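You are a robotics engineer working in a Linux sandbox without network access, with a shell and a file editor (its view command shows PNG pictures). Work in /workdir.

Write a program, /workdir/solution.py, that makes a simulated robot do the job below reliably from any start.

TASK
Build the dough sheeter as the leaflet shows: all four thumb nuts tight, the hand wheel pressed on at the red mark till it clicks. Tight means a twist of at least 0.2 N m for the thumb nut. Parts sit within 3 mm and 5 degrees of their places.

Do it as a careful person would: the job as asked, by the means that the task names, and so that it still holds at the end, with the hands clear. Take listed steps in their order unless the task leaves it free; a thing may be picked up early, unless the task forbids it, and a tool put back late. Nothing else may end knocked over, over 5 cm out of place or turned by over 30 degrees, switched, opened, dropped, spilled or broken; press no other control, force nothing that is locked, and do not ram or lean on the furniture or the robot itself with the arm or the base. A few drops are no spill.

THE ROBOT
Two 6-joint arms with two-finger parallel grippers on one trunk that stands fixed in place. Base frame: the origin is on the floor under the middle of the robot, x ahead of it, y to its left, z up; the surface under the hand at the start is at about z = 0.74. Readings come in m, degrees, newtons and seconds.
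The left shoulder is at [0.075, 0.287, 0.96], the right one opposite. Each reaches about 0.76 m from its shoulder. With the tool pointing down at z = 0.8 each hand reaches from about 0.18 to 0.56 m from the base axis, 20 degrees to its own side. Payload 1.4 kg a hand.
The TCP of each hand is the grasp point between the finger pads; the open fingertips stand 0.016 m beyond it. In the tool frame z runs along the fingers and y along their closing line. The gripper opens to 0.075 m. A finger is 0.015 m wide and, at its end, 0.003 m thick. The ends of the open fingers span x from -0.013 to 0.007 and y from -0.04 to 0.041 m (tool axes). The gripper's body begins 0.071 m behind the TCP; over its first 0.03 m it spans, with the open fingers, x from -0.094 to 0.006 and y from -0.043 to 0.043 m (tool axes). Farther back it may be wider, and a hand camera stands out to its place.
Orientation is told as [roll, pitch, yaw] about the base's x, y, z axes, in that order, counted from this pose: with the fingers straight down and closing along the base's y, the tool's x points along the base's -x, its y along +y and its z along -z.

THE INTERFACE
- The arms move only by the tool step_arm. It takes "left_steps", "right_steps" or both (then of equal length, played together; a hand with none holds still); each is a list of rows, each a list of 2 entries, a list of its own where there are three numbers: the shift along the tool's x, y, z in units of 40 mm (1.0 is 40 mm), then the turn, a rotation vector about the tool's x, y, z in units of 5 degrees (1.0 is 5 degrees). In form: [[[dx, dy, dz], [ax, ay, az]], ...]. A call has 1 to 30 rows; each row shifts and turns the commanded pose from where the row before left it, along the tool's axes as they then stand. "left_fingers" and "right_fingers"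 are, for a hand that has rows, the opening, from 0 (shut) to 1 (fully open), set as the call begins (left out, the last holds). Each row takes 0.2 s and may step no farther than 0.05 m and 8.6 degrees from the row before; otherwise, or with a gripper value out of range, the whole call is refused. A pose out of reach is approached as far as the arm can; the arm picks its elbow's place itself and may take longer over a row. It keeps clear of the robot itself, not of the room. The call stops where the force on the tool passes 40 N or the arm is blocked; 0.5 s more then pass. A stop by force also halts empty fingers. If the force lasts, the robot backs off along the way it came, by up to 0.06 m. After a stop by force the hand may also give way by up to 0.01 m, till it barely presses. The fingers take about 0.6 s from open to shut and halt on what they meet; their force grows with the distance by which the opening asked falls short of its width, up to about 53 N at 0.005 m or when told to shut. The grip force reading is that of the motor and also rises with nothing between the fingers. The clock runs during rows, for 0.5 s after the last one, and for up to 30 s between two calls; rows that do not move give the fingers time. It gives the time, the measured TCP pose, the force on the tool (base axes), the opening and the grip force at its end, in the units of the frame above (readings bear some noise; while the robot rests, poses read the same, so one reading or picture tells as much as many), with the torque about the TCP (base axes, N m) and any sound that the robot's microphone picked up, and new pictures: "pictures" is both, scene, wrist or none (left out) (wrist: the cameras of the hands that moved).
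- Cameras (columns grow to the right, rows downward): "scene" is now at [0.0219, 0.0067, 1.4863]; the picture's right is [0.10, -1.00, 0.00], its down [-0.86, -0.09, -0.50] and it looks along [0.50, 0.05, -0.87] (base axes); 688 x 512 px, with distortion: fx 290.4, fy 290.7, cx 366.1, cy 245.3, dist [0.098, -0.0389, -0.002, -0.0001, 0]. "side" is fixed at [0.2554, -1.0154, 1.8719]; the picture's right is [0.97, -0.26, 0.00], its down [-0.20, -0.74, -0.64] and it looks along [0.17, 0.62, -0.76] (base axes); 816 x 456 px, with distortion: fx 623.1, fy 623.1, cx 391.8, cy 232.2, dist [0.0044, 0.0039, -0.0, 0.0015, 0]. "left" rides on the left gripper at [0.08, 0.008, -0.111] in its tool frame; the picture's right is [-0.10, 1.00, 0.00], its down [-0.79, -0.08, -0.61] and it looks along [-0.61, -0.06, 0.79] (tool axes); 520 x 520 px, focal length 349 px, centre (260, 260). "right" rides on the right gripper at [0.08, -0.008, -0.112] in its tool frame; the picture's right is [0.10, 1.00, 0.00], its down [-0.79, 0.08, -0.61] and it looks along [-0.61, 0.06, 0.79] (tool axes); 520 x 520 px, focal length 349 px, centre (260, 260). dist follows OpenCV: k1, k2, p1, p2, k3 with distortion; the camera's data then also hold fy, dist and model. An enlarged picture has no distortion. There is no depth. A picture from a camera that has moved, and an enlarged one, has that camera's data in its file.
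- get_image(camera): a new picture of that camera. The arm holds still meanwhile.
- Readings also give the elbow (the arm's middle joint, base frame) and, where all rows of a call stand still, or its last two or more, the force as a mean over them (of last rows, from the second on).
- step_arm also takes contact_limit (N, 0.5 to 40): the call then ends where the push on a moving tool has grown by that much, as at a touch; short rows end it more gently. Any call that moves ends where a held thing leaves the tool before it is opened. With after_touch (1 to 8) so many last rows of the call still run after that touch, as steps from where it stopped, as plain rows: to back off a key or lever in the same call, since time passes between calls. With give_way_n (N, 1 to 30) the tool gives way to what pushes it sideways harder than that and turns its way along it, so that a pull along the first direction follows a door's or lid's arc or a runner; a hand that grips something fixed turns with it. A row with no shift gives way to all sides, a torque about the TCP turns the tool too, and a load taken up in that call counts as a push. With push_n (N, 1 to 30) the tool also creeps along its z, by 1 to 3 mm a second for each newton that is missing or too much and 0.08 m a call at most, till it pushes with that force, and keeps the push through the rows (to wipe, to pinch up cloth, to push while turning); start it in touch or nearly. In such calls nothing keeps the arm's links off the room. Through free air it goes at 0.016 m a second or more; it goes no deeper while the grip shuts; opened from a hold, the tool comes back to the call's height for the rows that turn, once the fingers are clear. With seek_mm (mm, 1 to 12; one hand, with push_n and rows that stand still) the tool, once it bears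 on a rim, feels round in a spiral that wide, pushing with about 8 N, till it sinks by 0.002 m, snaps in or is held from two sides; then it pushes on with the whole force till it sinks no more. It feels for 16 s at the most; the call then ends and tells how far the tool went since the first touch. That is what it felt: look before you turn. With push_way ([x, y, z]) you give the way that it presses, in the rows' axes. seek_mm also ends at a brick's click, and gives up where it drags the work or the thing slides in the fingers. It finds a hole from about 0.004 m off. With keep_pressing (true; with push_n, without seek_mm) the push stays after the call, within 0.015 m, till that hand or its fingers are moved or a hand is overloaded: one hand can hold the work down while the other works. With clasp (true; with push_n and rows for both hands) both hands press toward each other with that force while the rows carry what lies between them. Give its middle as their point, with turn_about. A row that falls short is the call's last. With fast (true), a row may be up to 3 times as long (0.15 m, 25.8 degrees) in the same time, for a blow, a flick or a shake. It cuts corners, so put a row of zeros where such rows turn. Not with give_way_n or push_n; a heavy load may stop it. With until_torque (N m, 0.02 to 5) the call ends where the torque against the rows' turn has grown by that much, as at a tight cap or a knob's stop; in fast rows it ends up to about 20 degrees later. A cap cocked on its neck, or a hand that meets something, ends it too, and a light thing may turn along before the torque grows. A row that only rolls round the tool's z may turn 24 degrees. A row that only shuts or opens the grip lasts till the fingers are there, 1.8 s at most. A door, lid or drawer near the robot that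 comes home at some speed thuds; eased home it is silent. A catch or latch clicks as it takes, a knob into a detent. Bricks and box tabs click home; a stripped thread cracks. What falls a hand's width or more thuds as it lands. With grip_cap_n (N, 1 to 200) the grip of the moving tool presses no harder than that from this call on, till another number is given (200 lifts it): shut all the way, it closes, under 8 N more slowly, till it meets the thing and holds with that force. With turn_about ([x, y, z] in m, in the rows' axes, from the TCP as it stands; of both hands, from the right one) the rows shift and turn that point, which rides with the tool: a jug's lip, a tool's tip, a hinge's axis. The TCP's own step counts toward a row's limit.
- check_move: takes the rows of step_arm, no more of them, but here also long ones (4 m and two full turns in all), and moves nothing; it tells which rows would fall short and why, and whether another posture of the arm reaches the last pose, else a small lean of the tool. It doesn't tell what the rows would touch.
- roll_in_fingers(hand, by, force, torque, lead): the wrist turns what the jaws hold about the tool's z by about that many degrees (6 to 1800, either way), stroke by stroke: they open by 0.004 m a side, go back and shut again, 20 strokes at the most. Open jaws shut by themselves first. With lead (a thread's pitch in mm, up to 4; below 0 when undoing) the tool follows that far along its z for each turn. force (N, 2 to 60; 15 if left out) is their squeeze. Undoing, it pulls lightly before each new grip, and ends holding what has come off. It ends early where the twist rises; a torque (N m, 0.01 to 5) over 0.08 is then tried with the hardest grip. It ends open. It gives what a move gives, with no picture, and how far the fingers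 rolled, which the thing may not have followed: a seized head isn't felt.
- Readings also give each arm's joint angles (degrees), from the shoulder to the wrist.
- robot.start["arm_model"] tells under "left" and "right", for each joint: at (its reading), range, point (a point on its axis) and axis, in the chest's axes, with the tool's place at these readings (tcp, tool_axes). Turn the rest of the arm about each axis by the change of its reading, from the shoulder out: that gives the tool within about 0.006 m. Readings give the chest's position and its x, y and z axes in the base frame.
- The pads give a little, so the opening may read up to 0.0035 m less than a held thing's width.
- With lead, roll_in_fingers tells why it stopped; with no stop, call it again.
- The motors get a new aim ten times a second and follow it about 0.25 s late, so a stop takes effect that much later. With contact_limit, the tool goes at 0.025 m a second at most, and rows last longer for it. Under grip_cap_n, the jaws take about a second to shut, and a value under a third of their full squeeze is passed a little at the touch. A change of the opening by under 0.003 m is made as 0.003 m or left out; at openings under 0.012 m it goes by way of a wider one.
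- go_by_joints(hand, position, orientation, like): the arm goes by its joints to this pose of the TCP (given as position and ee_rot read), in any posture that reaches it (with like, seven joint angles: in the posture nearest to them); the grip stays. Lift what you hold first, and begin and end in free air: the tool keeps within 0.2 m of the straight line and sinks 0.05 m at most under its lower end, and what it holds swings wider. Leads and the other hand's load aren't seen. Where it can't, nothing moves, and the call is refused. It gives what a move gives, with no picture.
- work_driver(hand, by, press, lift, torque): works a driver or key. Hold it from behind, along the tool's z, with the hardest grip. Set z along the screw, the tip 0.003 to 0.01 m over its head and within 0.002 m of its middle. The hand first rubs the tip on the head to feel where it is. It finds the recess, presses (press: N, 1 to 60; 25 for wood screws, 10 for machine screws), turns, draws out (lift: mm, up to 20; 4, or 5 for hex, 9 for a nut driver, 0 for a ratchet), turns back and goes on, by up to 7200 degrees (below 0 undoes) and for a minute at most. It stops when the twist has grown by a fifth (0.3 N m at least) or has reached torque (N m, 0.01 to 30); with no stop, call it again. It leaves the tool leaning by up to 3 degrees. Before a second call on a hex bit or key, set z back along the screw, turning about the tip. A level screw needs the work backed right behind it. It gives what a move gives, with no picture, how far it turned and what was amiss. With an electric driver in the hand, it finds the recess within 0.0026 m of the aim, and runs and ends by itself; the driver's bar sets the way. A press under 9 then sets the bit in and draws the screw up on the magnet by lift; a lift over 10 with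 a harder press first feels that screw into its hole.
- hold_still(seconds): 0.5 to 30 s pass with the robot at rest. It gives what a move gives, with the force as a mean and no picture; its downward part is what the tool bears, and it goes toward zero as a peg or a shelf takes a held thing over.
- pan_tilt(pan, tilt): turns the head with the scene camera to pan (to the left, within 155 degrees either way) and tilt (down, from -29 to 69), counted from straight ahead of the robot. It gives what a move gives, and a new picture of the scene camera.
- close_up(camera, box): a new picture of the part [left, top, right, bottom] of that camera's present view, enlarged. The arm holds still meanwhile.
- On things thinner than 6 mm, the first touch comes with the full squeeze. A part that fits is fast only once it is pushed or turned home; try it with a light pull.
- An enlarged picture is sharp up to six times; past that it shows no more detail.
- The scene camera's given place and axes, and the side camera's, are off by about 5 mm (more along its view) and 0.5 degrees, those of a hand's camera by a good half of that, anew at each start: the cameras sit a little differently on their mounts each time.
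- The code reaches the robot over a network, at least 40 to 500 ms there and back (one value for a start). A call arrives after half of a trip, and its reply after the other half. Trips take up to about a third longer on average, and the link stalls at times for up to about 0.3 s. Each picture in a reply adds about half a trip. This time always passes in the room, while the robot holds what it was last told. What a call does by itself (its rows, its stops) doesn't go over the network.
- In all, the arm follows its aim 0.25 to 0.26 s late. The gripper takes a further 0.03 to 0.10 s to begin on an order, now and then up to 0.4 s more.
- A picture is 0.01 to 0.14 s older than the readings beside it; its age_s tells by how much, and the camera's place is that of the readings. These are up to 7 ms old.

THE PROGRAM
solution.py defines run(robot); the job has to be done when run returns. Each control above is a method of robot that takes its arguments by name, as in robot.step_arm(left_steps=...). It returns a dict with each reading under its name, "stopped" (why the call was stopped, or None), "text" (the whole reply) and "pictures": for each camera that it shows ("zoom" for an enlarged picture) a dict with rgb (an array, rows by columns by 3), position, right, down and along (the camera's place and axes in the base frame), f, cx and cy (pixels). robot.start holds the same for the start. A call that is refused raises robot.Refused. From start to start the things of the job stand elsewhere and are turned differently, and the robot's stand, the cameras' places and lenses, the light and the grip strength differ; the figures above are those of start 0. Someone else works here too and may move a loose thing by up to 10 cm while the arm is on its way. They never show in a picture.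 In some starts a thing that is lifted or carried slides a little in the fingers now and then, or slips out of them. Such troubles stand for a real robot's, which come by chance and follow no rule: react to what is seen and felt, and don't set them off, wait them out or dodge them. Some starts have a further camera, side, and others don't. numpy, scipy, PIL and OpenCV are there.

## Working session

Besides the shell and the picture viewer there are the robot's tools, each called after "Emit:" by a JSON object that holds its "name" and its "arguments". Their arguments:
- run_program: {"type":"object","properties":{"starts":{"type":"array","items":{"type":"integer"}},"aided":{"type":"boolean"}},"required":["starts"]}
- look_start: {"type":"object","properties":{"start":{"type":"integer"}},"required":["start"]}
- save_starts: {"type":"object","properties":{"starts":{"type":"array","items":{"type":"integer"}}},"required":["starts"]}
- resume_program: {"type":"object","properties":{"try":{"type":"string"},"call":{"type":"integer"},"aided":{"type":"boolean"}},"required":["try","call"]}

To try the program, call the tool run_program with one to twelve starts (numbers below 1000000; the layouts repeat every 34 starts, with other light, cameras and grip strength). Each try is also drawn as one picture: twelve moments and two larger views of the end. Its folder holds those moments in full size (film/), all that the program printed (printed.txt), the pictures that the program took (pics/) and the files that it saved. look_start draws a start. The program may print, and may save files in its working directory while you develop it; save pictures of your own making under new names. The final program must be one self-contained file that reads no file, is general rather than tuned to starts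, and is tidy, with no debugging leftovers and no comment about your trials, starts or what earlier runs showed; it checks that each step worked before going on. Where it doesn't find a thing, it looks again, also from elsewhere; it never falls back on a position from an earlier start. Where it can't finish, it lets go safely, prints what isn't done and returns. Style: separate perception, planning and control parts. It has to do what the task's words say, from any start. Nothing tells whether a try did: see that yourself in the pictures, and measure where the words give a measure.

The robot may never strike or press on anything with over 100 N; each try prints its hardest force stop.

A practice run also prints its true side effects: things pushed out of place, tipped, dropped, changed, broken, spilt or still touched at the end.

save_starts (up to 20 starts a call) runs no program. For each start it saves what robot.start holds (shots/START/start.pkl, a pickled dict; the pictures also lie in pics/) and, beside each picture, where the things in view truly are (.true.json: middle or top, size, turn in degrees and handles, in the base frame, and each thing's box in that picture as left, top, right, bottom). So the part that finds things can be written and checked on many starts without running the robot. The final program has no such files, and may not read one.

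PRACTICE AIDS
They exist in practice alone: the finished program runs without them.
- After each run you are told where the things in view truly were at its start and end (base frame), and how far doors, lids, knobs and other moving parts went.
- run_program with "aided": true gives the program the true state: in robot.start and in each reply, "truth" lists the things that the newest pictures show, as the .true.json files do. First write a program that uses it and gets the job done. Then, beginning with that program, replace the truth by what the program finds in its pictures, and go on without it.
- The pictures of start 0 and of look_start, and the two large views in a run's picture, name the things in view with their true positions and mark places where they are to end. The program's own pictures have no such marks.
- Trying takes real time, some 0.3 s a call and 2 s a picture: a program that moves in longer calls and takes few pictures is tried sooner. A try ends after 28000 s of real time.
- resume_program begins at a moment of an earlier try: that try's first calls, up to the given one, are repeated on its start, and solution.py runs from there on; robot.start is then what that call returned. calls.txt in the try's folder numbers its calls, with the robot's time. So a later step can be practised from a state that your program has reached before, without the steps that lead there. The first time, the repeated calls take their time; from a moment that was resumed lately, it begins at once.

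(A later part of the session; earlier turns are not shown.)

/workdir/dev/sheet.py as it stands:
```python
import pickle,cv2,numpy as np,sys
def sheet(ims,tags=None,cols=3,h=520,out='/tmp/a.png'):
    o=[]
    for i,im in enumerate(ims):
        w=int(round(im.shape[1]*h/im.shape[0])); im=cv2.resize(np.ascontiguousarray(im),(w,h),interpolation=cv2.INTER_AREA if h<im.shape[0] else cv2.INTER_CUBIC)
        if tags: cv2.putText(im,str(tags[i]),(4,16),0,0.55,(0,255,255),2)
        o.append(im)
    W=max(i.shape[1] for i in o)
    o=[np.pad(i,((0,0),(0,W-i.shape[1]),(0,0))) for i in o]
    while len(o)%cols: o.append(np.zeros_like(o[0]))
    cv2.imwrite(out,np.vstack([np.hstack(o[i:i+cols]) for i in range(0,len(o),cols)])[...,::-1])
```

View /tmp/a.png

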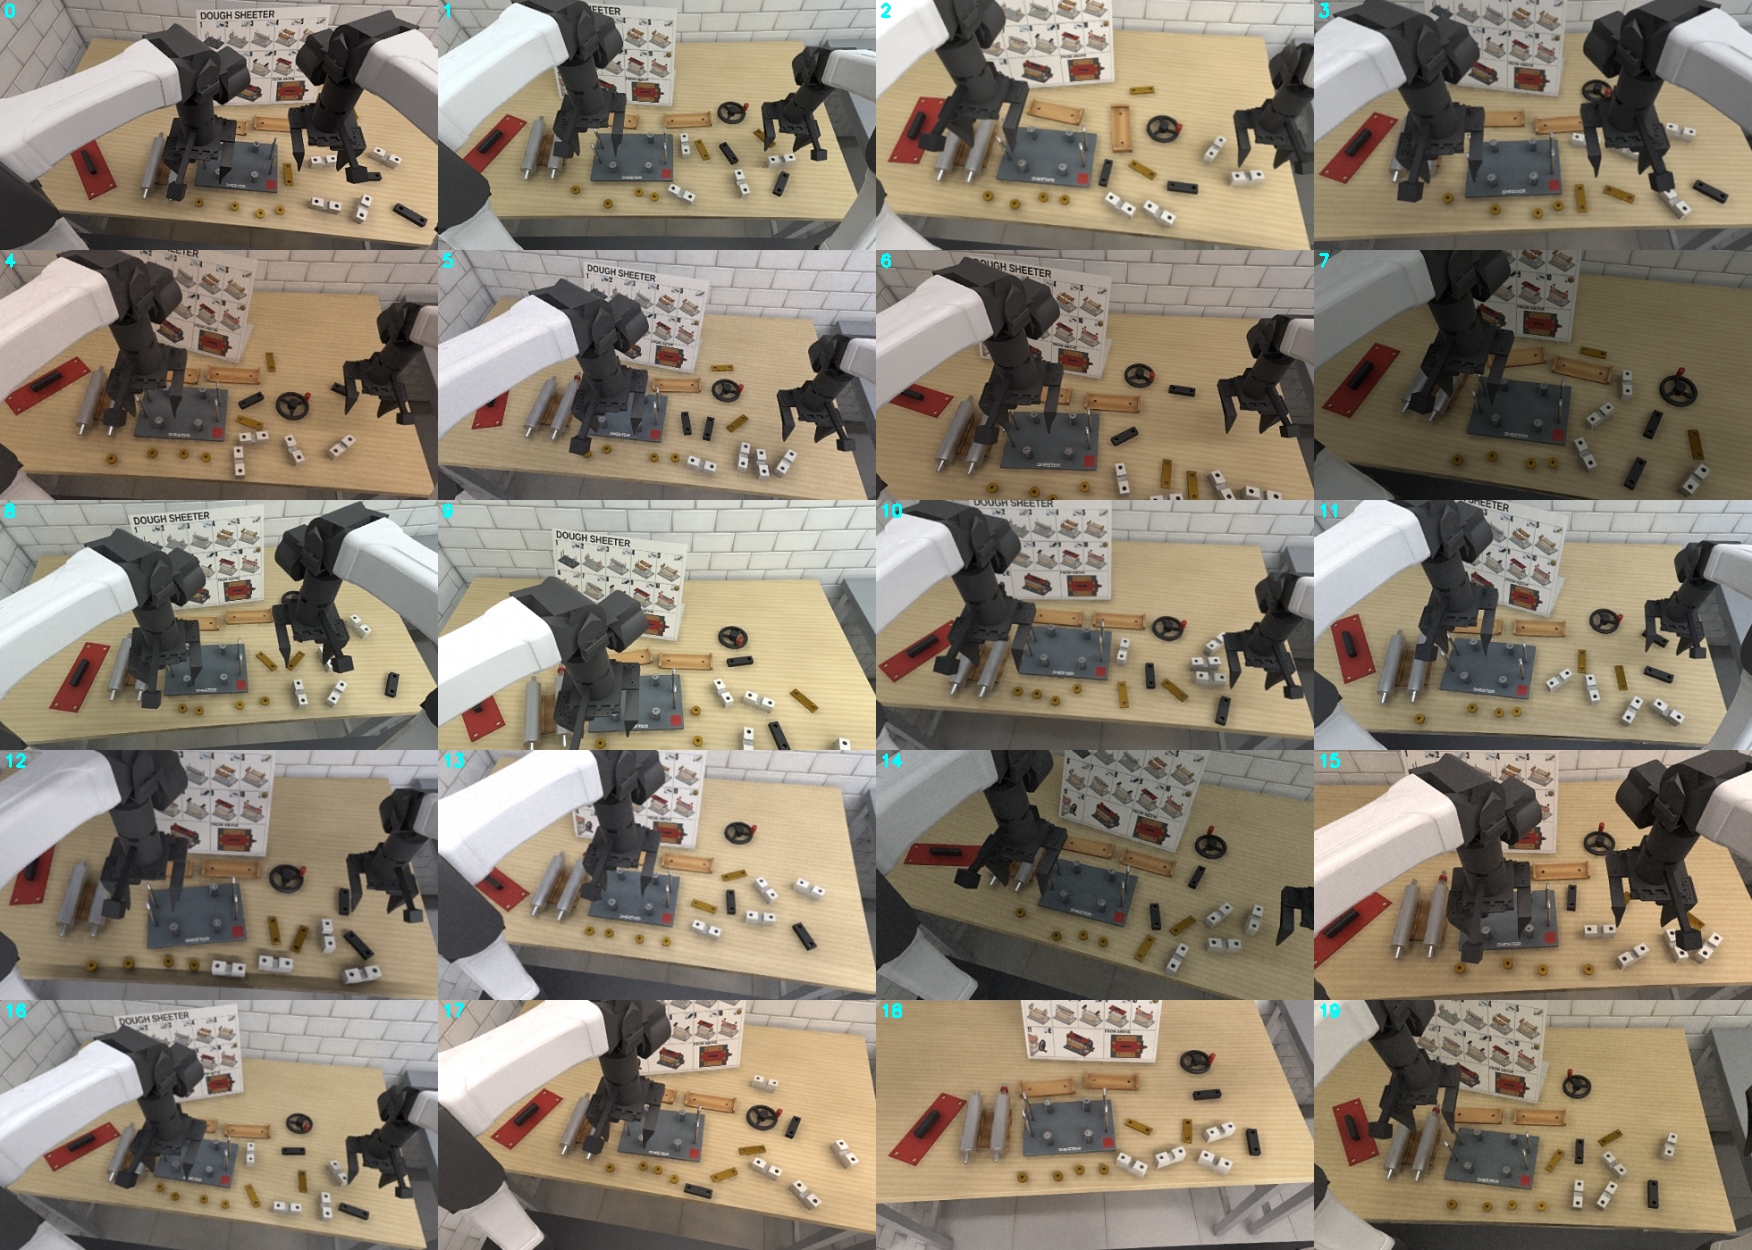

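```bash
cd /workdir; python3 - <<'E'
import json,numpy as np
from scipy.optimize import least_squares
from scipy.spatial.transform import Rotation as Rot
c=json.load(open('runs/003_start0/pics/009_zoom.json'))
Rc=np.array([c['right'],c['down'],c['along']]).T; pc=np.array(c['position'])
def proj(X,w):
    R=Rot.from_rotvec(w[:3]).as_matrix()@Rc
    d=(np.array(X)+[0.45,0.02,0.74]-pc-w[3:6])@R
    return np.array([c['cx']+c['f']*d[0]/d[2],c['cy']+c['f']*d[1]/d[2]])
def res(v):
    w=v[:6]; t,sx,sy,px,py,ph,pin,rx0,rx1,ry0,ry1=v[6:]
    o=[]
    for X,u in [((.09,.13,t),(150,162)),((.09,-.13,t),(541,162)),((-.09,.13,t),(126,408)),((-.09,-.13,t),(560,407)),((-.09,.13,0),(128,415)),((-.09,-.13,0),(559,414)),
      ((sx,sy,t),(180,240)),((sx,-sy,t),(510,240)),((-sx,sy,t),(174,317)),((-sx,-sy,t),(514,317)),
      ((sx,sy,.128),(156,131)),((sx,-sy,.128),(527,131)),((-sx,sy,.128),(149,214)),((-sx,-sy,.128),(533,214)),
      ((px,py,ph),(256,167)),((px,-py,ph),(431,166)),((-px,py,ph),(249,325)),((-px,-py,ph),(437,325)),
      ((px,py,pin),(255,160)),((px,-py,pin),(431,160)),((-px,py,pin),(247,321)),((-px,-py,pin),(438,320)),
      ((rx1,ry1,t),(499,348)),((rx1,ry0,t),(545,348)),((rx0,ry0,t),(548,394)),((rx0,ry1,t),(500,394))]:
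        o+=list(proj(X,w)-u)
    return np.r_[o,w[:3]/0.01,w[3:6]/0.005]
r=least_squares(res,np.r_[np.zeros(6),.01,.028,.108,.055,.055,.05,.06,-.08,-.05,-.12,-.09])
print(np.round(r.x*1000,1),np.abs(r.fun).max())
E
```

```text
[  -4.5   -1.6   -4.3   -4.5    4.9    2.    10.6   28.1  105.4   56.6
   55.    52.5   58.9  -81.2  -50.  -123.4  -94.8] 1.3771057620789406
```

```bash
mkdir -p /workdir/src; cd /workdir; cat > src/a_geom.py <<'E'
import itertools

import cv2
import numpy as np
from scipy.spatial.transform import Rotation

MM = 0.001
DEG = np.pi / 180
TABLE_Z = 0.74
SIDE = {'left': 1, 'right': -1}
TOOL_DOWN = np.diag([-1.0, 1.0, -1.0])
UP = np.array([0.0, 0.0, 1.0])


# ======================================================================================
# Geometry
# ======================================================================================

def rot_x(a):
    c, s = np.cos(a), np.sin(a)
    return np.array([[1, 0, 0], [0, c, -s], [0, s, c]])


def rot_y(a):
    c, s = np.cos(a), np.sin(a)
    return np.array([[c, 0, s], [0, 1, 0], [-s, 0, c]])


def rot_z(a):
    c, s = np.cos(a), np.sin(a)
    return np.array([[c, -s, 0], [s, c, 0], [0, 0, 1]])


def rot_of(vector):
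    return cv2.Rodrigues(np.array(vector, float))[0]


def vector_of(rot):
    return Rotation.from_matrix(rot).as_rotvec()


def frame(at=(0, 0, 0), rot=None):
    pose = np.eye(4)
    pose[:3, 3] = at
    if rot is not None:
        pose[:3, :3] = rot
    return pose


def flat(x, y, yaw, z=TABLE_Z):
    return frame((x, y, z), rot_z(yaw))


def inverse(pose):
    return frame(-pose[:3, :3].T @ pose[:3, 3], pose[:3, :3].T)


def carry(pose, points):
    return np.asarray(points, float) @ pose[:3, :3].T + pose[:3, 3]


def shifted(pose, by):
    return frame(pose[:3, 3] + by, pose[:3, :3])


def nudged(pose, twist):
    """The pose shifted by twist[:3] and turned by twist[3:] about its own origin (outer axes)."""
    return frame(pose[:3, 3] + twist[:3], rot_of(twist[3:]) @ pose[:3, :3])


def twist_between(a, b):
    return np.r_[b[:3, 3] - a[:3, 3], vector_of(b[:3, :3] @ a[:3, :3].T)]


def gap_between(a, b):
    twist = twist_between(a, b)
    return np.linalg.norm(twist[:3]), np.linalg.norm(twist[3:])


def yaw_of(pose):
    return np.arctan2(pose[1, 0], pose[0, 0])


def wrapped(angle, period=2 * np.pi):
    return (angle + period / 2) % period - period / 2


def unit(v):
    return v / np.maximum(np.linalg.norm(v, axis=-1, keepdims=True), 1e-12)


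class Shape:
    """A rigid thing made of boxes and cylinders, with the edges that a camera sees on it. Sizes are given in mm."""

    def __init__(self, spacing=2.0):
        self.spacing = spacing * MM
        self.boxes, self.cylinders = [], []
        self.points, self.tangents = np.zeros((0, 3)), np.zeros((0, 3))
        self.flanks = []
        self.low, self.high = np.full(3, np.inf), np.full(3, -np.inf)

    def _steps(self, length):
        n = max(1, int(round(length / self.spacing)))
        return (np.arange(n) + 0.5) / n

    def _add_edge(self, points, tangents):
        self.points = np.vstack([self.points, points])
        self.tangents = np.vstack([self.tangents, np.broadcast_to(tangents, points.shape)])

    def _grow(self, low, high):
        self.low, self.high = np.minimum(self.low, low), np.maximum(self.high, high)

    def line(self, a, b):
        a, b = np.array(a) * MM, np.array(b) * MM
        self._add_edge(a + self._steps(np.linalg.norm(b - a))[:, None] * (b - a), unit(b - a))
        return self

    def loop(self, corners):
        for a, b in zip(corners, corners[1:] + corners[:1]):
            self.line(a, b)
        return self

    def rectangle(self, x0, x1, y0, y1, z):
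        return self.loop([(x0, y0, z), (x1, y0, z), (x1, y1, z), (x0, y1, z)])

    def ring(self, centre, radius, axis=2):
        u, v = np.eye(3)[(axis + 1) % 3], np.eye(3)[(axis + 2) % 3]
        a = 2 * np.pi * self._steps(max(2 * np.pi * radius * MM, 16 * self.spacing))[:, None]
        self._add_edge((np.array(centre) + radius * (np.cos(a) * u + np.sin(a) * v)) * MM, np.cos(a) * v - np.sin(a) * u)
        return self

    def box(self, x0, x1, y0, y1, z0, z1, edges=True):
        self.boxes.append((np.array([x0, y0, z0]) * MM, np.array([x1, y1, z1]) * MM))
        self._grow(*self.boxes[-1])
        if edges:
            self.rectangle(x0, x1, y0, y1, z0).rectangle(x0, x1, y0, y1, z1)
            for x, y in itertools.product((x0, x1), (y0, y1)):
                self.line((x, y, z0), (x, y, z1))
        return self

    def cylinder(self, foot, radius, length, axis=2, rings=(0, 1), solid=True):
        along = np.eye(3)[axis]
        for end in rings:
            self.ring(np.array(foot) + end * length * along, radius, axis)
        foot, radius, length = np.array(foot) * MM, radius * MM, length * MM
        self.flanks.append((foot + self._steps(length)[:, None] * length * along, radius, axis))
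        self._grow(foot - radius * (1 - along), foot + radius * (1 - along) + length * along)
        if solid:
            self.cylinders.append((foot, radius, length, axis))
        return self

    def edges(self, eye):
        """Points and tangents of the sharp edges, and of the round parts' outlines as seen from eye."""
        points, tangents = [self.points], [self.tangents]
        for spine, radius, axis in self.flanks:
            along = np.eye(3)[axis]
            out = (eye - spine[0]) * (1 - along)
            k = radius / max(np.linalg.norm(out), radius * 1.01)
            for sign in (-1, 1):
                points.append(spine + radius * (k * unit(out) + sign * np.sqrt(1 - k * k) * np.cross(along, unit(out))))
                tangents.append(np.broadcast_to(along, spine.shape))
        return np.vstack(points), np.vstack(tangents)

    def hides(self, eye, points, skin=0.15 * MM):
        """Which of the points lie behind this shape as seen from eye."""
        ray = points - eye
        ray[np.abs(ray) < 1e-9] = 1e-9

        def slab(low, high, rays):
            a, b = (low - eye) / rays, (high - eye) / rays
            return np.minimum(a, b), np.maximum(a, b)

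        enter, leave = slab(self.low, self.high, ray)
        near = np.flatnonzero(np.maximum(enter.max(1), 0) < np.minimum(leave.min(1), 1))
        hidden = np.zeros(len(points), bool)
        if not len(near):
            return hidden
        ray = ray[near]
        for low, high in self.boxes:
            enter, leave = slab(low + skin, high - skin, ray)
            hidden[near] |= np.maximum(enter.max(1), 0) < np.minimum(leave.min(1), 1)
        for foot, radius, length, axis in self.cylinders:
            across = 1 - np.eye(3)[axis]
            o, d = (eye - foot) * across, ray * across
            a, b = (d * d).sum(1), d @ o
            square = b * b - a * (o @ o - (radius - skin) ** 2)
            root = np.sqrt(np.maximum(square, 0))
            enter, leave = slab(foot + skin, foot + length - skin, ray)
            hidden[near] |= (square > 0) & (np.maximum(np.maximum((-b - root) / a, enter[:, axis]), 0)
                                            < np.minimum(np.minimum((root - b) / a, leave[:, axis]), 1))
        return hidden

    def distance(self, points):
        """Signed distance of the points from the shape."""
        best = np.full(len(points), np.inf)
        for low, high in self.boxes:
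            q = np.maximum(low - points, points - high)
            best = np.minimum(best, np.linalg.norm(np.maximum(q, 0), axis=1) + np.minimum(q.max(1), 0))
        for foot, radius, length, axis in self.cylinders:
            d = points - foot
            r = np.hypot(d[:, (axis + 1) % 3], d[:, (axis + 2) % 3]) - radius
            h = np.maximum(-d[:, axis], d[:, axis] - length)
            best = np.minimum(best, np.hypot(np.maximum(r, 0), np.maximum(h, 0)) + np.minimum(np.maximum(r, h), 0))
        return best
E
cat > dev/models0.py <<'E'
from a_geom import *
def base(t=10,sx=28,sy=105,px=56,py=55,ph=52,pin=59,pr=11,pinr=3.5,sr=5,sh=108,tr=4,top=128,tip=3,mx=-66,my=-109,m=15,hx=90,hy=130):
    s=Shape(3); s.box(-hx,hx,-hy,hy,0,t); s.rectangle(mx-m,mx+m,my-m,my+m,t)
    s.spacing=1.5*MM
    for a,b in itertools.product((-1,1),(-1,1)):
        s.cylinder((a*px,b*py,t),pr,ph-t,rings=(1,)); s.cylinder((a*px,b*py,ph),pinr,pin-ph-1,rings=()); 
        s.cylinder((a*sx,b*sy,t),sr,sh-t,rings=()); s.cylinder((a*sx,b*sy,sh+2),tr,top-sh-3,rings=()); s.ring((a*sx,b*sy,top),tip)
    return s
def block(L=40,W=12,H=36,hx=28,hr=5.75,n=7.5,nd=15,c=2):
    s=Shape(1.5)
    s.box(-L,-n,-W,W,0,H,False).box(n,L,-W,W,0,H,False).box(-L,L,-W,W,0,H-nd,False).rectangle(-L,L,-W,W,0)
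    for a in (-1,1):
        s.loop([(a*(n+c),-W,H),(a*L,-W,H),(a*L,W,H),(a*(n+c),W,H)]).ring((a*hx,0,H),hr)
        for b in (-1,1): s.line((a*L,b*W,0),(a*L,b*W,H)).line((a*n,b*W,H-nd+4),(a*n,b*W,H-c))
        s.line((-n+3,a*W,H-nd),(n-3,a*W,H-nd))
    return s
def bar(H=8,L=40,W=12,hx=28,hr=5.75):
    s=Shape(1.5).box(-L,L,-W,W,0,H)
    for a in (-1,1): s.ring((a*hx,0,H),hr)
    return s
def board(L=85,W=29,t=8,H=18,lip=6,hx=55,hr=4.5,hy=0):
    s=Shape(2).box(-L,L,-W,W,0,t,False).rectangle(-L,L,-W,W,0)
    for a in (-1,1):
        x0,x1=sorted((a*L,a*(L-lip)))
        s.box(x0,x1,-W,W,t,H,False).rectangle(x0,x1,-W,W,H).ring((a*hx,hy,t),hr).line((a*(L-lip),-W,t),(a*(L-lip),W,t)).line((lip-L,a*W,t),(L-lip,a*W,t))
        for b in (-1,1): s.line((a*L,b*W,0),(a*L,b*W,H))
    return s
def guard(L=120,W=42,t=4,H=28,hl=45,hw=8,hx=105,hy=28,hr=5.75):
    s=Shape(2.5).box(-L,L,-W,W,0,t).box(-hl,hl,-hw,hw,t,H)
    for a,b in itertools.product((-1,1),(-1,1)): s.ring((a*hx,b*hy,t),hr)
    return s
def nut(r=13.3,H=14,hr=4.2):
    return Shape(1.5).cylinder((0,0,0),r,H).ring((0,0,H),hr)
def roller(drive=0,L=90,r=20,sr=7,e=121,c0=121,c1=129,cr=11,e2=150):
    s=Shape(2.5).cylinder((-L,0,0),r,2*L,0).cylinder((-e,0,0),sr,e-L,0,rings=(0,))
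    if drive: s.cylinder((L,0,0),sr,c0-L,0,rings=()).cylinder((c0,0,0),cr,c1-c0,0).cylinder((c1,0,0),sr,e2-c1,0,rings=(1,))
    else: s.cylinder((L,0,0),sr,e-L,0,rings=(1,))
    return s
def wheel(R=50,r=39,t=10,hr=13,H=32):
    s=Shape(2).ring((0,0,t),R).ring((0,0,0),R).ring((0,0,t),r).cylinder((0,0,0),hr,H,rings=(1,))
    s.flanks=s.flanks
    return s
E
cat > src/c_vision.py <<'E'


# ======================================================================================
# Perception: fitting shapes to the edges in a picture
# ======================================================================================

class View:
    """A picture without distortion; pose is the camera's place as best known (x right, y down, z along)."""

    def __init__(self, picture, pose=None):
        self.rgb = picture['rgb']
        self.f, self.centre = picture['f'], np.array([picture['cx'], picture['cy']]) - 0.5
        self.given = frame(picture['position'], Rotation.from_matrix(
            np.column_stack([picture['right'], picture['down'], picture['along']])).as_matrix())
        self.pose = self.given if pose is None else pose
        self.size = np.array(self.rgb.shape[1::-1])
        self.smooth = cv2.GaussianBlur(self.rgb.astype(np.float32), (0, 0), 0.8)
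        self.floor = 0.2 * float(np.percentile(self.smooth[::4, ::4].mean(2), 85)) + 5
        self.blind = np.zeros(self.rgb.shape[:2], bool)

    def pixels(self, local):
        return self.centre + self.f * local[..., :2] / np.maximum(local[..., 2:], 1e-3)

    def project(self, points):
        return self.pixels(carry(inverse(self.pose), points))

    def shows(self, pixels, border=3):
        inside = ((pixels >= border) & (pixels < self.size - 1 - border)).all(-1)
        column, row = np.moveaxis(np.clip(np.rint(pixels), 0, self.size - 1).astype(int), -1, 0)
        return inside & ~self.blind[row, column]

    def sample(self, image, pixels):
        pixels = pixels.astype(np.float32)
        return cv2.remap(image, pixels[..., 0], pixels[..., 1], cv2.INTER_LINEAR, borderMode=cv2.BORDER_REPLICATE)

    def visible_edges(self, bodies, others=(), pose=None, most=900):
        """Edge points and tangents of the bodies, (shape, pose) pairs, that neither they nor the others hide."""
        pose = self.pose if pose is None else pose
        eye = pose[:3, 3]
        points, tangents = [np.zeros((0, 3))], [np.zeros((0, 3))]
        for shape, at in bodies:
            p, t = shape.edges(carry(inverse(at), eye))
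            points.append(carry(at, p))
            tangents.append(t @ at[:3, :3].T)
        points, tangents = np.vstack(points), np.vstack(tangents)
        local = carry(inverse(pose), points)
        keep = (local[:, 2] > 0.02) & self.shows(self.pixels(local))
        keep &= np.abs((unit(points - eye) * tangents).sum(1)) < 0.97
        points, tangents = points[keep], tangents[keep]
        for shape, at in list(bodies) + list(others):
            back = inverse(at)
            keep = ~shape.hides(carry(back, eye), carry(back, points))
            points, tangents = points[keep], tangents[keep]
        keep = np.unique(np.linspace(0, len(points) - 1, min(most, len(points))).astype(int))
        return points[keep], tangents[keep]

    def normals(self, local, tangents):
        along = unit(self.pixels(local + 1e-4 * tangents) - self.pixels(local))
        return along[:, ::-1] * (-1, 1)

    def contrast(self, pixels, normals, reach):
        """Relative contrast across each edge at whole-pixel offsets from -reach to reach."""
        offsets = np.arange(-reach - 1, reach + 2)
        line = pixels[:, None] + offsets[None, :, None] * normals[:, None]
        along = (normals[:, ::-1] * (-1, 1))[:, None]
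        before, here, after = (self.sample(self.smooth, line + k * along) for k in (-1.5, 0, 1.5))
        mean = (before + here + after) / 3
        across = np.linalg.norm(mean[:, 2:] - mean[:, :-2], axis=2) / 2
        sideways = np.linalg.norm(after - before, axis=2)[:, 1:-1] / 3
        level = cv2.blur(mean.mean(2), (7, 1))[:, 1:-1] + self.floor
        return np.maximum(across - sideways, 0) / level * self.shows(line[:, 1:-1], 1)

    def match(self, pixels, normals, spread):
        """For each edge point the offset to the most likely edge in the picture, and a weight."""
        reach = int(np.ceil(2.5 * spread)) + 1
        c = self.contrast(pixels, normals, reach)
        left, mid, right = c[:, :-2], c[:, 1:-1], c[:, 2:]
        peak = (mid >= left) & (mid > right) & (mid > 0.02) & (left > 0) & (right > 0)
        offset = np.arange(1 - reach, reach) + 0.5 * (left - right) / np.minimum(left - 2 * mid + right, -1e-9) * peak
        strength = np.minimum(mid / 0.1, 1) * peak
        best = np.argmax(np.sqrt(np.minimum(mid, 0.25)) * strength * np.exp(-0.5 * (offset / spread) ** 2), 1)
        rows = np.arange(len(c))
        return offset[rows, best], strength[rows, best]

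    def slopes(self, local, normals, pivot):
        """How the edge points move across their edges with a twist about pivot (camera axes)."""
        z = local[:, 2:]
        pull = self.f / z * np.column_stack([normals, -(normals * local[:, :2]).sum(1, keepdims=True) / z])
        return np.hstack([pull, np.cross(local - pivot, pull)])

    def agreement(self, bodies, others=(), within=1.5):
        """The share of the bodies' visible edge points that lie on an edge of the picture, and their number."""
        points, tangents = self.visible_edges(bodies, others)
        if len(points) < 8:
            return 0.0, len(points)
        local = carry(inverse(self.pose), points)
        offset, weight = self.match(self.pixels(local), self.normals(local, tangents @ self.pose[:3, :3]), within)
        return float(np.mean((np.abs(offset) < within) * np.minimum(2 * weight, 1))), len(points)


def fit_twist(view, bodies, others, pivot, sigma, spreads=(6, 4, 2.5, 1.5, 1.2), start=None):
    """The motion of the bodies, as one rigid group, that lays them on the picture's edges.

    The motion is a twist in the axes of the frame pivot; sigma is its expected size along each.
    Returns the motion as a pose to be applied from the left, and its covariance.
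    """
    sigma = np.maximum(np.array(sigma, float), 1e-7)
    twist = np.zeros(6) if start is None else np.array(start, float)
    camera = inverse(view.pose)
    axes = np.kron(np.eye(2), camera[:3, :3] @ pivot[:3, :3])
    covariance = np.diag(sigma ** 2)

    def motion():
        return pivot @ frame(twist[:3], rot_of(twist[3:])) @ inverse(pivot)

    for spread in spreads:
        now = motion()
        points, tangents = view.visible_edges([(s, now @ at) for s, at in bodies], others)
        if len(points) < 8:
            break
        points, tangents = carry(inverse(now), points), tangents @ now[:3, :3]
        for _ in range(3):
            to_camera = camera @ motion()
            local = carry(to_camera, points)
            normals = view.normals(local, tangents @ to_camera[:3, :3].T)
            offset, strength = view.match(view.pixels(local), normals, spread)
            slopes = view.slopes(local, normals, carry(to_camera, pivot[:3, 3])) @ axes * sigma
            step = np.zeros(6)
            for _ in range(4):
                weight = strength / (1 + ((offset - slopes @ step) / (0.6 * spread)) ** 2) ** 2 / (4 + spread ** 2)
                normal = slopes.T @ (slopes * weight[:, None]) + np.eye(6)
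                step = np.linalg.solve(normal, slopes.T @ (weight * offset) - twist / sigma)
            twist = twist + step * sigma
        covariance = np.linalg.inv(normal) * np.outer(sigma, sigma)
    return motion(), covariance


def edge_maps(view, blur):
    """Contrast of the picture across edges of twelve directions, widened by blur pixels."""
    dx, dy = (cv2.Sobel(view.smooth, cv2.CV_32F, *d, ksize=3) / 8 for d in ((1, 0), (0, 1)))
    level = cv2.blur(view.smooth.mean(2), (7, 7)) + view.floor
    xx, xy, yy = (dx * dx).sum(2), (dx * dy).sum(2), (dy * dy).sum(2)
    strength = np.minimum(np.sqrt(xx + yy) / level / 0.12, 1) * ~view.blind
    angle = 0.5 * np.arctan2(2 * xy, xx - yy)
    maps = []
    for k in range(12):
        one = (strength * np.cos(angle - k * np.pi / 12) ** 12).astype(np.float32)
        maps.append(cv2.GaussianBlur(one, (0, 0), blur) - 0.7 * cv2.GaussianBlur(one, (0, 0), 4 * blur))
    return np.array(maps)


def search_twist(view, bodies, others, pivot, twists, blur, keep=4):
    """Of many candidate twists (as in fit_twist), the few distinct ones whose edges fall best on the picture's."""
    points, tangents = view.visible_edges(bodies, others, most=350)
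    if len(points) < 8:
        return [np.zeros(6)]
    maps = edge_maps(view, blur)
    points, tangents = carry(inverse(pivot), points), tangents @ pivot[:3, :3]
    to_camera = inverse(view.pose) @ pivot
    scores = np.zeros(len(twists))
    turns, group = np.unique(twists[:, 3:], axis=0, return_inverse=True)
    for k, turn in enumerate(turns):
        rows = np.flatnonzero(group.ravel() == k)
        turned = to_camera @ frame(rot=rot_of(turn))
        local = carry(turned, points)
        normals = view.normals(local, tangents @ turned[:3, :3].T)
        way = np.rint(np.arctan2(normals[:, 1], normals[:, 0]) / np.pi * 12).astype(int) % 12
        pixels = view.pixels(local[None] + (twists[rows, :3] @ to_camera[:3, :3].T)[:, None])
        inside = ((pixels >= 0) & (pixels < view.size - 1)).all(2)
        pixels = np.clip(np.rint(pixels), 0, view.size - 1).astype(int)
        scores[rows] = (maps[way[None], pixels[..., 1], pixels[..., 0]] * inside).mean(1)
    chosen, seen = [], []
    for k in np.argsort(-scores)[:400]:
        pixels = view.pixels(carry(to_camera @ frame(twists[k, :3], rot_of(twists[k, 3:])), points[::8]))
        if all(np.linalg.norm(pixels - other, axis=1).mean() > 3 * blur for other in seen):
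            chosen.append(twists[k])
            seen.append(pixels)
            if len(chosen) == keep:
                break
    return chosen


def twist_grid(*spans):
    """All combinations of six spans, each a pair (reach, step) or None."""
    values = [[0.0] if s is None else np.arange(-int(s[0] / s[1]), int(s[0] / s[1]) + 1) * s[1] for s in spans]
    return np.array(list(itertools.product(*values)))
E
cat > dev/core.py <<'E'
import sys,os,pickle,time
sys.path[:0]=['/workdir/src','/workdir/dev']
exec(open('/workdir/src/a_geom.py').read()); exec(open('/workdir/src/c_vision.py').read())
from sheet import sheet
np.set_printoptions(precision=4,suppress=True,linewidth=170)
def draw(view,bodies,others=(),k=2,im=None,col=(0,255,0)):
    if im is None: im=cv2.resize(view.rgb,None,fx=k,fy=k,interpolation=cv2.INTER_CUBIC)
    p,t=view.visible_edges(bodies,others,most=5000)
    for u in view.project(p): cv2.circle(im,tuple(np.rint(((u+0.5)*k-0.5)*16).astype(int).tolist()),12,col,-1,cv2.LINE_AA,4)
    return im
E
cat > dev/t1.py <<'E'
from core import *
import models0 as M
from kin import *
L=pickle.load(open('/workdir/runs/006_start0/log.pkl','rb'))
def world():
    B=[(M.base(),flat(.45,.02,0))]
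    for x,y,a in ((.327,-.244,-8),(.329,-.348,65),(.512,-.445,-31),(.478,-.251,11)): B.append((M.block(),flat(x,y,(a+90)*DEG)))
    for x,y,a,h in ((.717,-.374,-79,8),(.431,-.144,94,8),(.329,-.482,-32,16),(.444,-.384,-174,16)): B.append((M.bar(h),flat(x,y,(a+90)*DEG)))
    for x,y,a in ((.606,.082,86),(.629,-.11,-90)): B.append((M.board(),flat(x,y,a*DEG)))
    B.append((M.roller(),flat(.416,.286,0,.766))); B.append((M.roller(1),flat(.416,.209,0,.766)))
    B.append((M.guard(),flat(.407,.492,-143*DEG)))
    for x,y in ((.304,.126),(.303,.017)): B.append((M.nut(),flat(x,y,0)))
    return B
if __name__=='__main__':
  B=world(); ims=[];tags=[];out={}
  for tag,pic,r in L:
    if '_z' in tag or tag=='scene': continue
    v=View(pic); t0=time.time()
    if tag.startswith('s_'):
        piv=v.pose; sig=[.005]*3+[.01]*3; tw=twist_grid(None,None,None,(.02,.002),(.02,.002),None)
    else:
        h=tag.split('_')[1]
        g=cv2.GaussianBlur(v.rgb.mean(2),(0,0),1.5); dark=(g<0.42*np.percentile(g,85)).astype(np.uint8)
        m=np.zeros((520,520),np.uint8)
        cv2.fillPoly(m,[np.array([(0,380),(165,195),(180,205),(175,375),(335,375),(335,215),(355,195),(520,370),(520,520),(0,520)])],1)
        v.blind=cv2.dilate(m,np.ones((15,15)))>0
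        piv=v.pose; sig=[.01]*3+[.06]*3; tw=twist_grid((.012,.012),(.012,.012),(.008,.008),(.12,.015),(.12,.015),(.09,.03))
    best=None
    for s in search_twist(v,B,(),piv,tw,3):
        mo,cov=fit_twist(v,B,(),piv,sig,start=s)
        sc=v.agreement([(a,mo@b) for a,b in B])
        if best is None or sc[0]>best[0][0]: best=(sc,mo,cov)
    v.pose=inverse(best[1])@v.pose; out[tag]=v.pose
    d=twist_between(v.given,v.pose)
    print(tag,'%.2f %d'%best[0],d[:3]*1000,d[3:]/DEG,'sd',np.sqrt(np.diag(best[2]))*np.r_[[1000]*3,[1/DEG]*3],'%.1f'%(time.time()-t0))
    ims.append(draw(v,B)); tags.append(tag)
  pickle.dump(out,open('/tmp/poses.pkl','wb'))
  sheet(ims[:4],tags[:4],2,700,'/tmp/a.png'); sheet(ims[4:],tags[4:],5,390,'/tmp/b.png')
E
cd dev; python3 t1.py
```

```text
s_base 0.82 900 [ 0.0819  1.5678 -0.5338] [-0.0692  0.0763 -0.0912] sd [1.2697 1.3493 0.6182 0.0884 0.0873 0.0508] 1.5
s_wheel 0.81 900 [-0.7212  3.7034  0.2827] [-0.249   0.0877 -0.076 ] sd [0.8793 1.111  1.2292 0.0715 0.0684 0.0413] 1.3
s_roll 0.78 900 [0.8261 2.7735 0.7735] [-0.1186  0.1778 -0.1943] sd [1.5634 1.7913 0.9868 0.1155 0.1131 0.0592] 1.4
s_guard 0.77 754 [-1.1532  2.854   1.6803] [-0.1172  0.1347 -0.376 ] sd [1.894  2.1421 2.4253 0.1397 0.1523 0.1154] 1.2
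blocks_right 0.78 900 [ 5.2272 -3.4978  0.6235] [-2.1303  1.1827  4.3391] sd [0.8531 0.8197 0.2982 0.1797 0.1535 0.0672] 4.0
spacer_right 0.75 900 [13.6341 -0.2921  3.0326] [-2.3007  1.3383  4.1655] sd [0.662  0.6957 0.2761 0.1791 0.1497 0.0892] 3.9
clamp_right 0.88 602 [ 7.2404 -4.2649  2.4739] [-1.3334  2.3904  4.5358] sd [0.6054 0.902  0.2722 0.2305 0.1373 0.094 ] 3.0
wheel_right 0.85 387 [-0.0355 -2.3678 -2.7989] [-3.3168  0.9424  3.3112] sd [3.7086 3.0123 0.6863 0.598  0.6436 0.1739] 2.9
wheel2_right 0.79 900 [9.3179 2.269  0.6822] [-2.6069  0.5868  3.3867] sd [0.6242 0.7443 0.2627 0.1422 0.0981 0.0779] 2.5
board_right 0.80 823 [ 5.8146 -4.504  -0.2406] [-4.2839  0.6471  3.3231] sd [1.2702 1.636  0.6848 0.3389 0.2077 0.1606] 3.2
base0_right 0.73 900 [ 8.8896 -5.7498 -1.0566] [-3.4857  0.5399  4.1274] sd [0.6046 0.8641 0.3745 0.1371 0.0964 0.0844] 3.0
base1_right 0.76 900 [12.0472 -2.5435 -0.4461] [-3.5119 -0.3511  4.1065] sd [0.5395 0.8305 0.3597 0.1386 0.0939 0.0739] 3.4
base2_right 0.79 900 [10.8601 -7.179  -3.1551] [-3.832  -0.4311  4.64  ] sd [0.7983 0.8743 0.2873 0.1408 0.1266 0.0696] 3.5
base3_right 0.79 900 [ 6.8614 -9.731  -5.2436] [-4.6682  0.4202  3.9734] sd [0.6882 1.0378 0.3883 0.1489 0.097  0.0744] 3.8
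nut_right 0.74 662 [ 8.1384 -7.5066 -3.4258] [-2.9654 -0.7781  4.4491] sd [0.8105 1.5147 0.3396 0.388  0.1718 0.0982] 3.4
up_right 0.76 900 [ 5.0308 -4.7705 -1.5198] [-2.5881  0.9897  4.3871] sd [0.9891 1.0812 0.3876 0.1605 0.1446 0.0783] 3.8
guard_left 0.86 589 [ 1.2693  3.6374 -2.693 ] [-0.3776 -1.3257 -0.7584] sd [1.7624 1.7671 1.0985 0.338  0.2408 0.1323] 3.3
roll_left 0.74 900 [ 1.1219  5.8842 -5.412 ] [-0.9347 -1.3024 -0.7794] sd [0.6986 0.8852 0.4825 0.1585 0.1386 0.1072] 3.6
roll2_left 0.79 900 [ 2.9247 -2.9202 -1.6727] [-0.4369 -1.2174 -0.6349] sd [0.6502 0.6098 0.5369 0.0842 0.0953 0.1294] 3.5
roll3_left 0.82 724 [ 3.917  -5.9065 -1.691 ] [ 0.3987 -1.013  -1.0598] sd [0.8272 1.2328 0.5782 0.2659 0.1643 0.0887] 3.4
base4_left 0.76 900 [ 2.7642  3.789  -7.0601] [-1.0949 -1.0687 -0.7426] sd [1.0137 1.0974 0.4376 0.1429 0.1558 0.1072] 3.9
base5_left 0.81 900 [ 2.7009  6.2674 -1.2905] [-0.539  -0.5854 -0.7797] sd [0.4608 0.8663 0.5115 0.1453 0.0889 0.0842] 3.8
base6_left 0.83 900 [ 4.1651 -1.0739 -3.875 ] [-0.1912 -0.685  -0.4269] sd [0.5762 0.6452 0.4022 0.0908 0.0855 0.0651] 3.8
base7_left 0.84 900 [ 4.6328  1.7008 -4.0894] [-0.0418 -0.349  -1.0447] sd [0.4372 0.6087 0.3645 0.099  0.077  0.0575] 3.9
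base8_left 0.81 900 [ 4.1031  0.9369 -4.8635] [-0.1872 -0.4879 -0.4262] sd [0.7333 1.0287 0.4004 0.1423 0.0983 0.0747] 4.0
```

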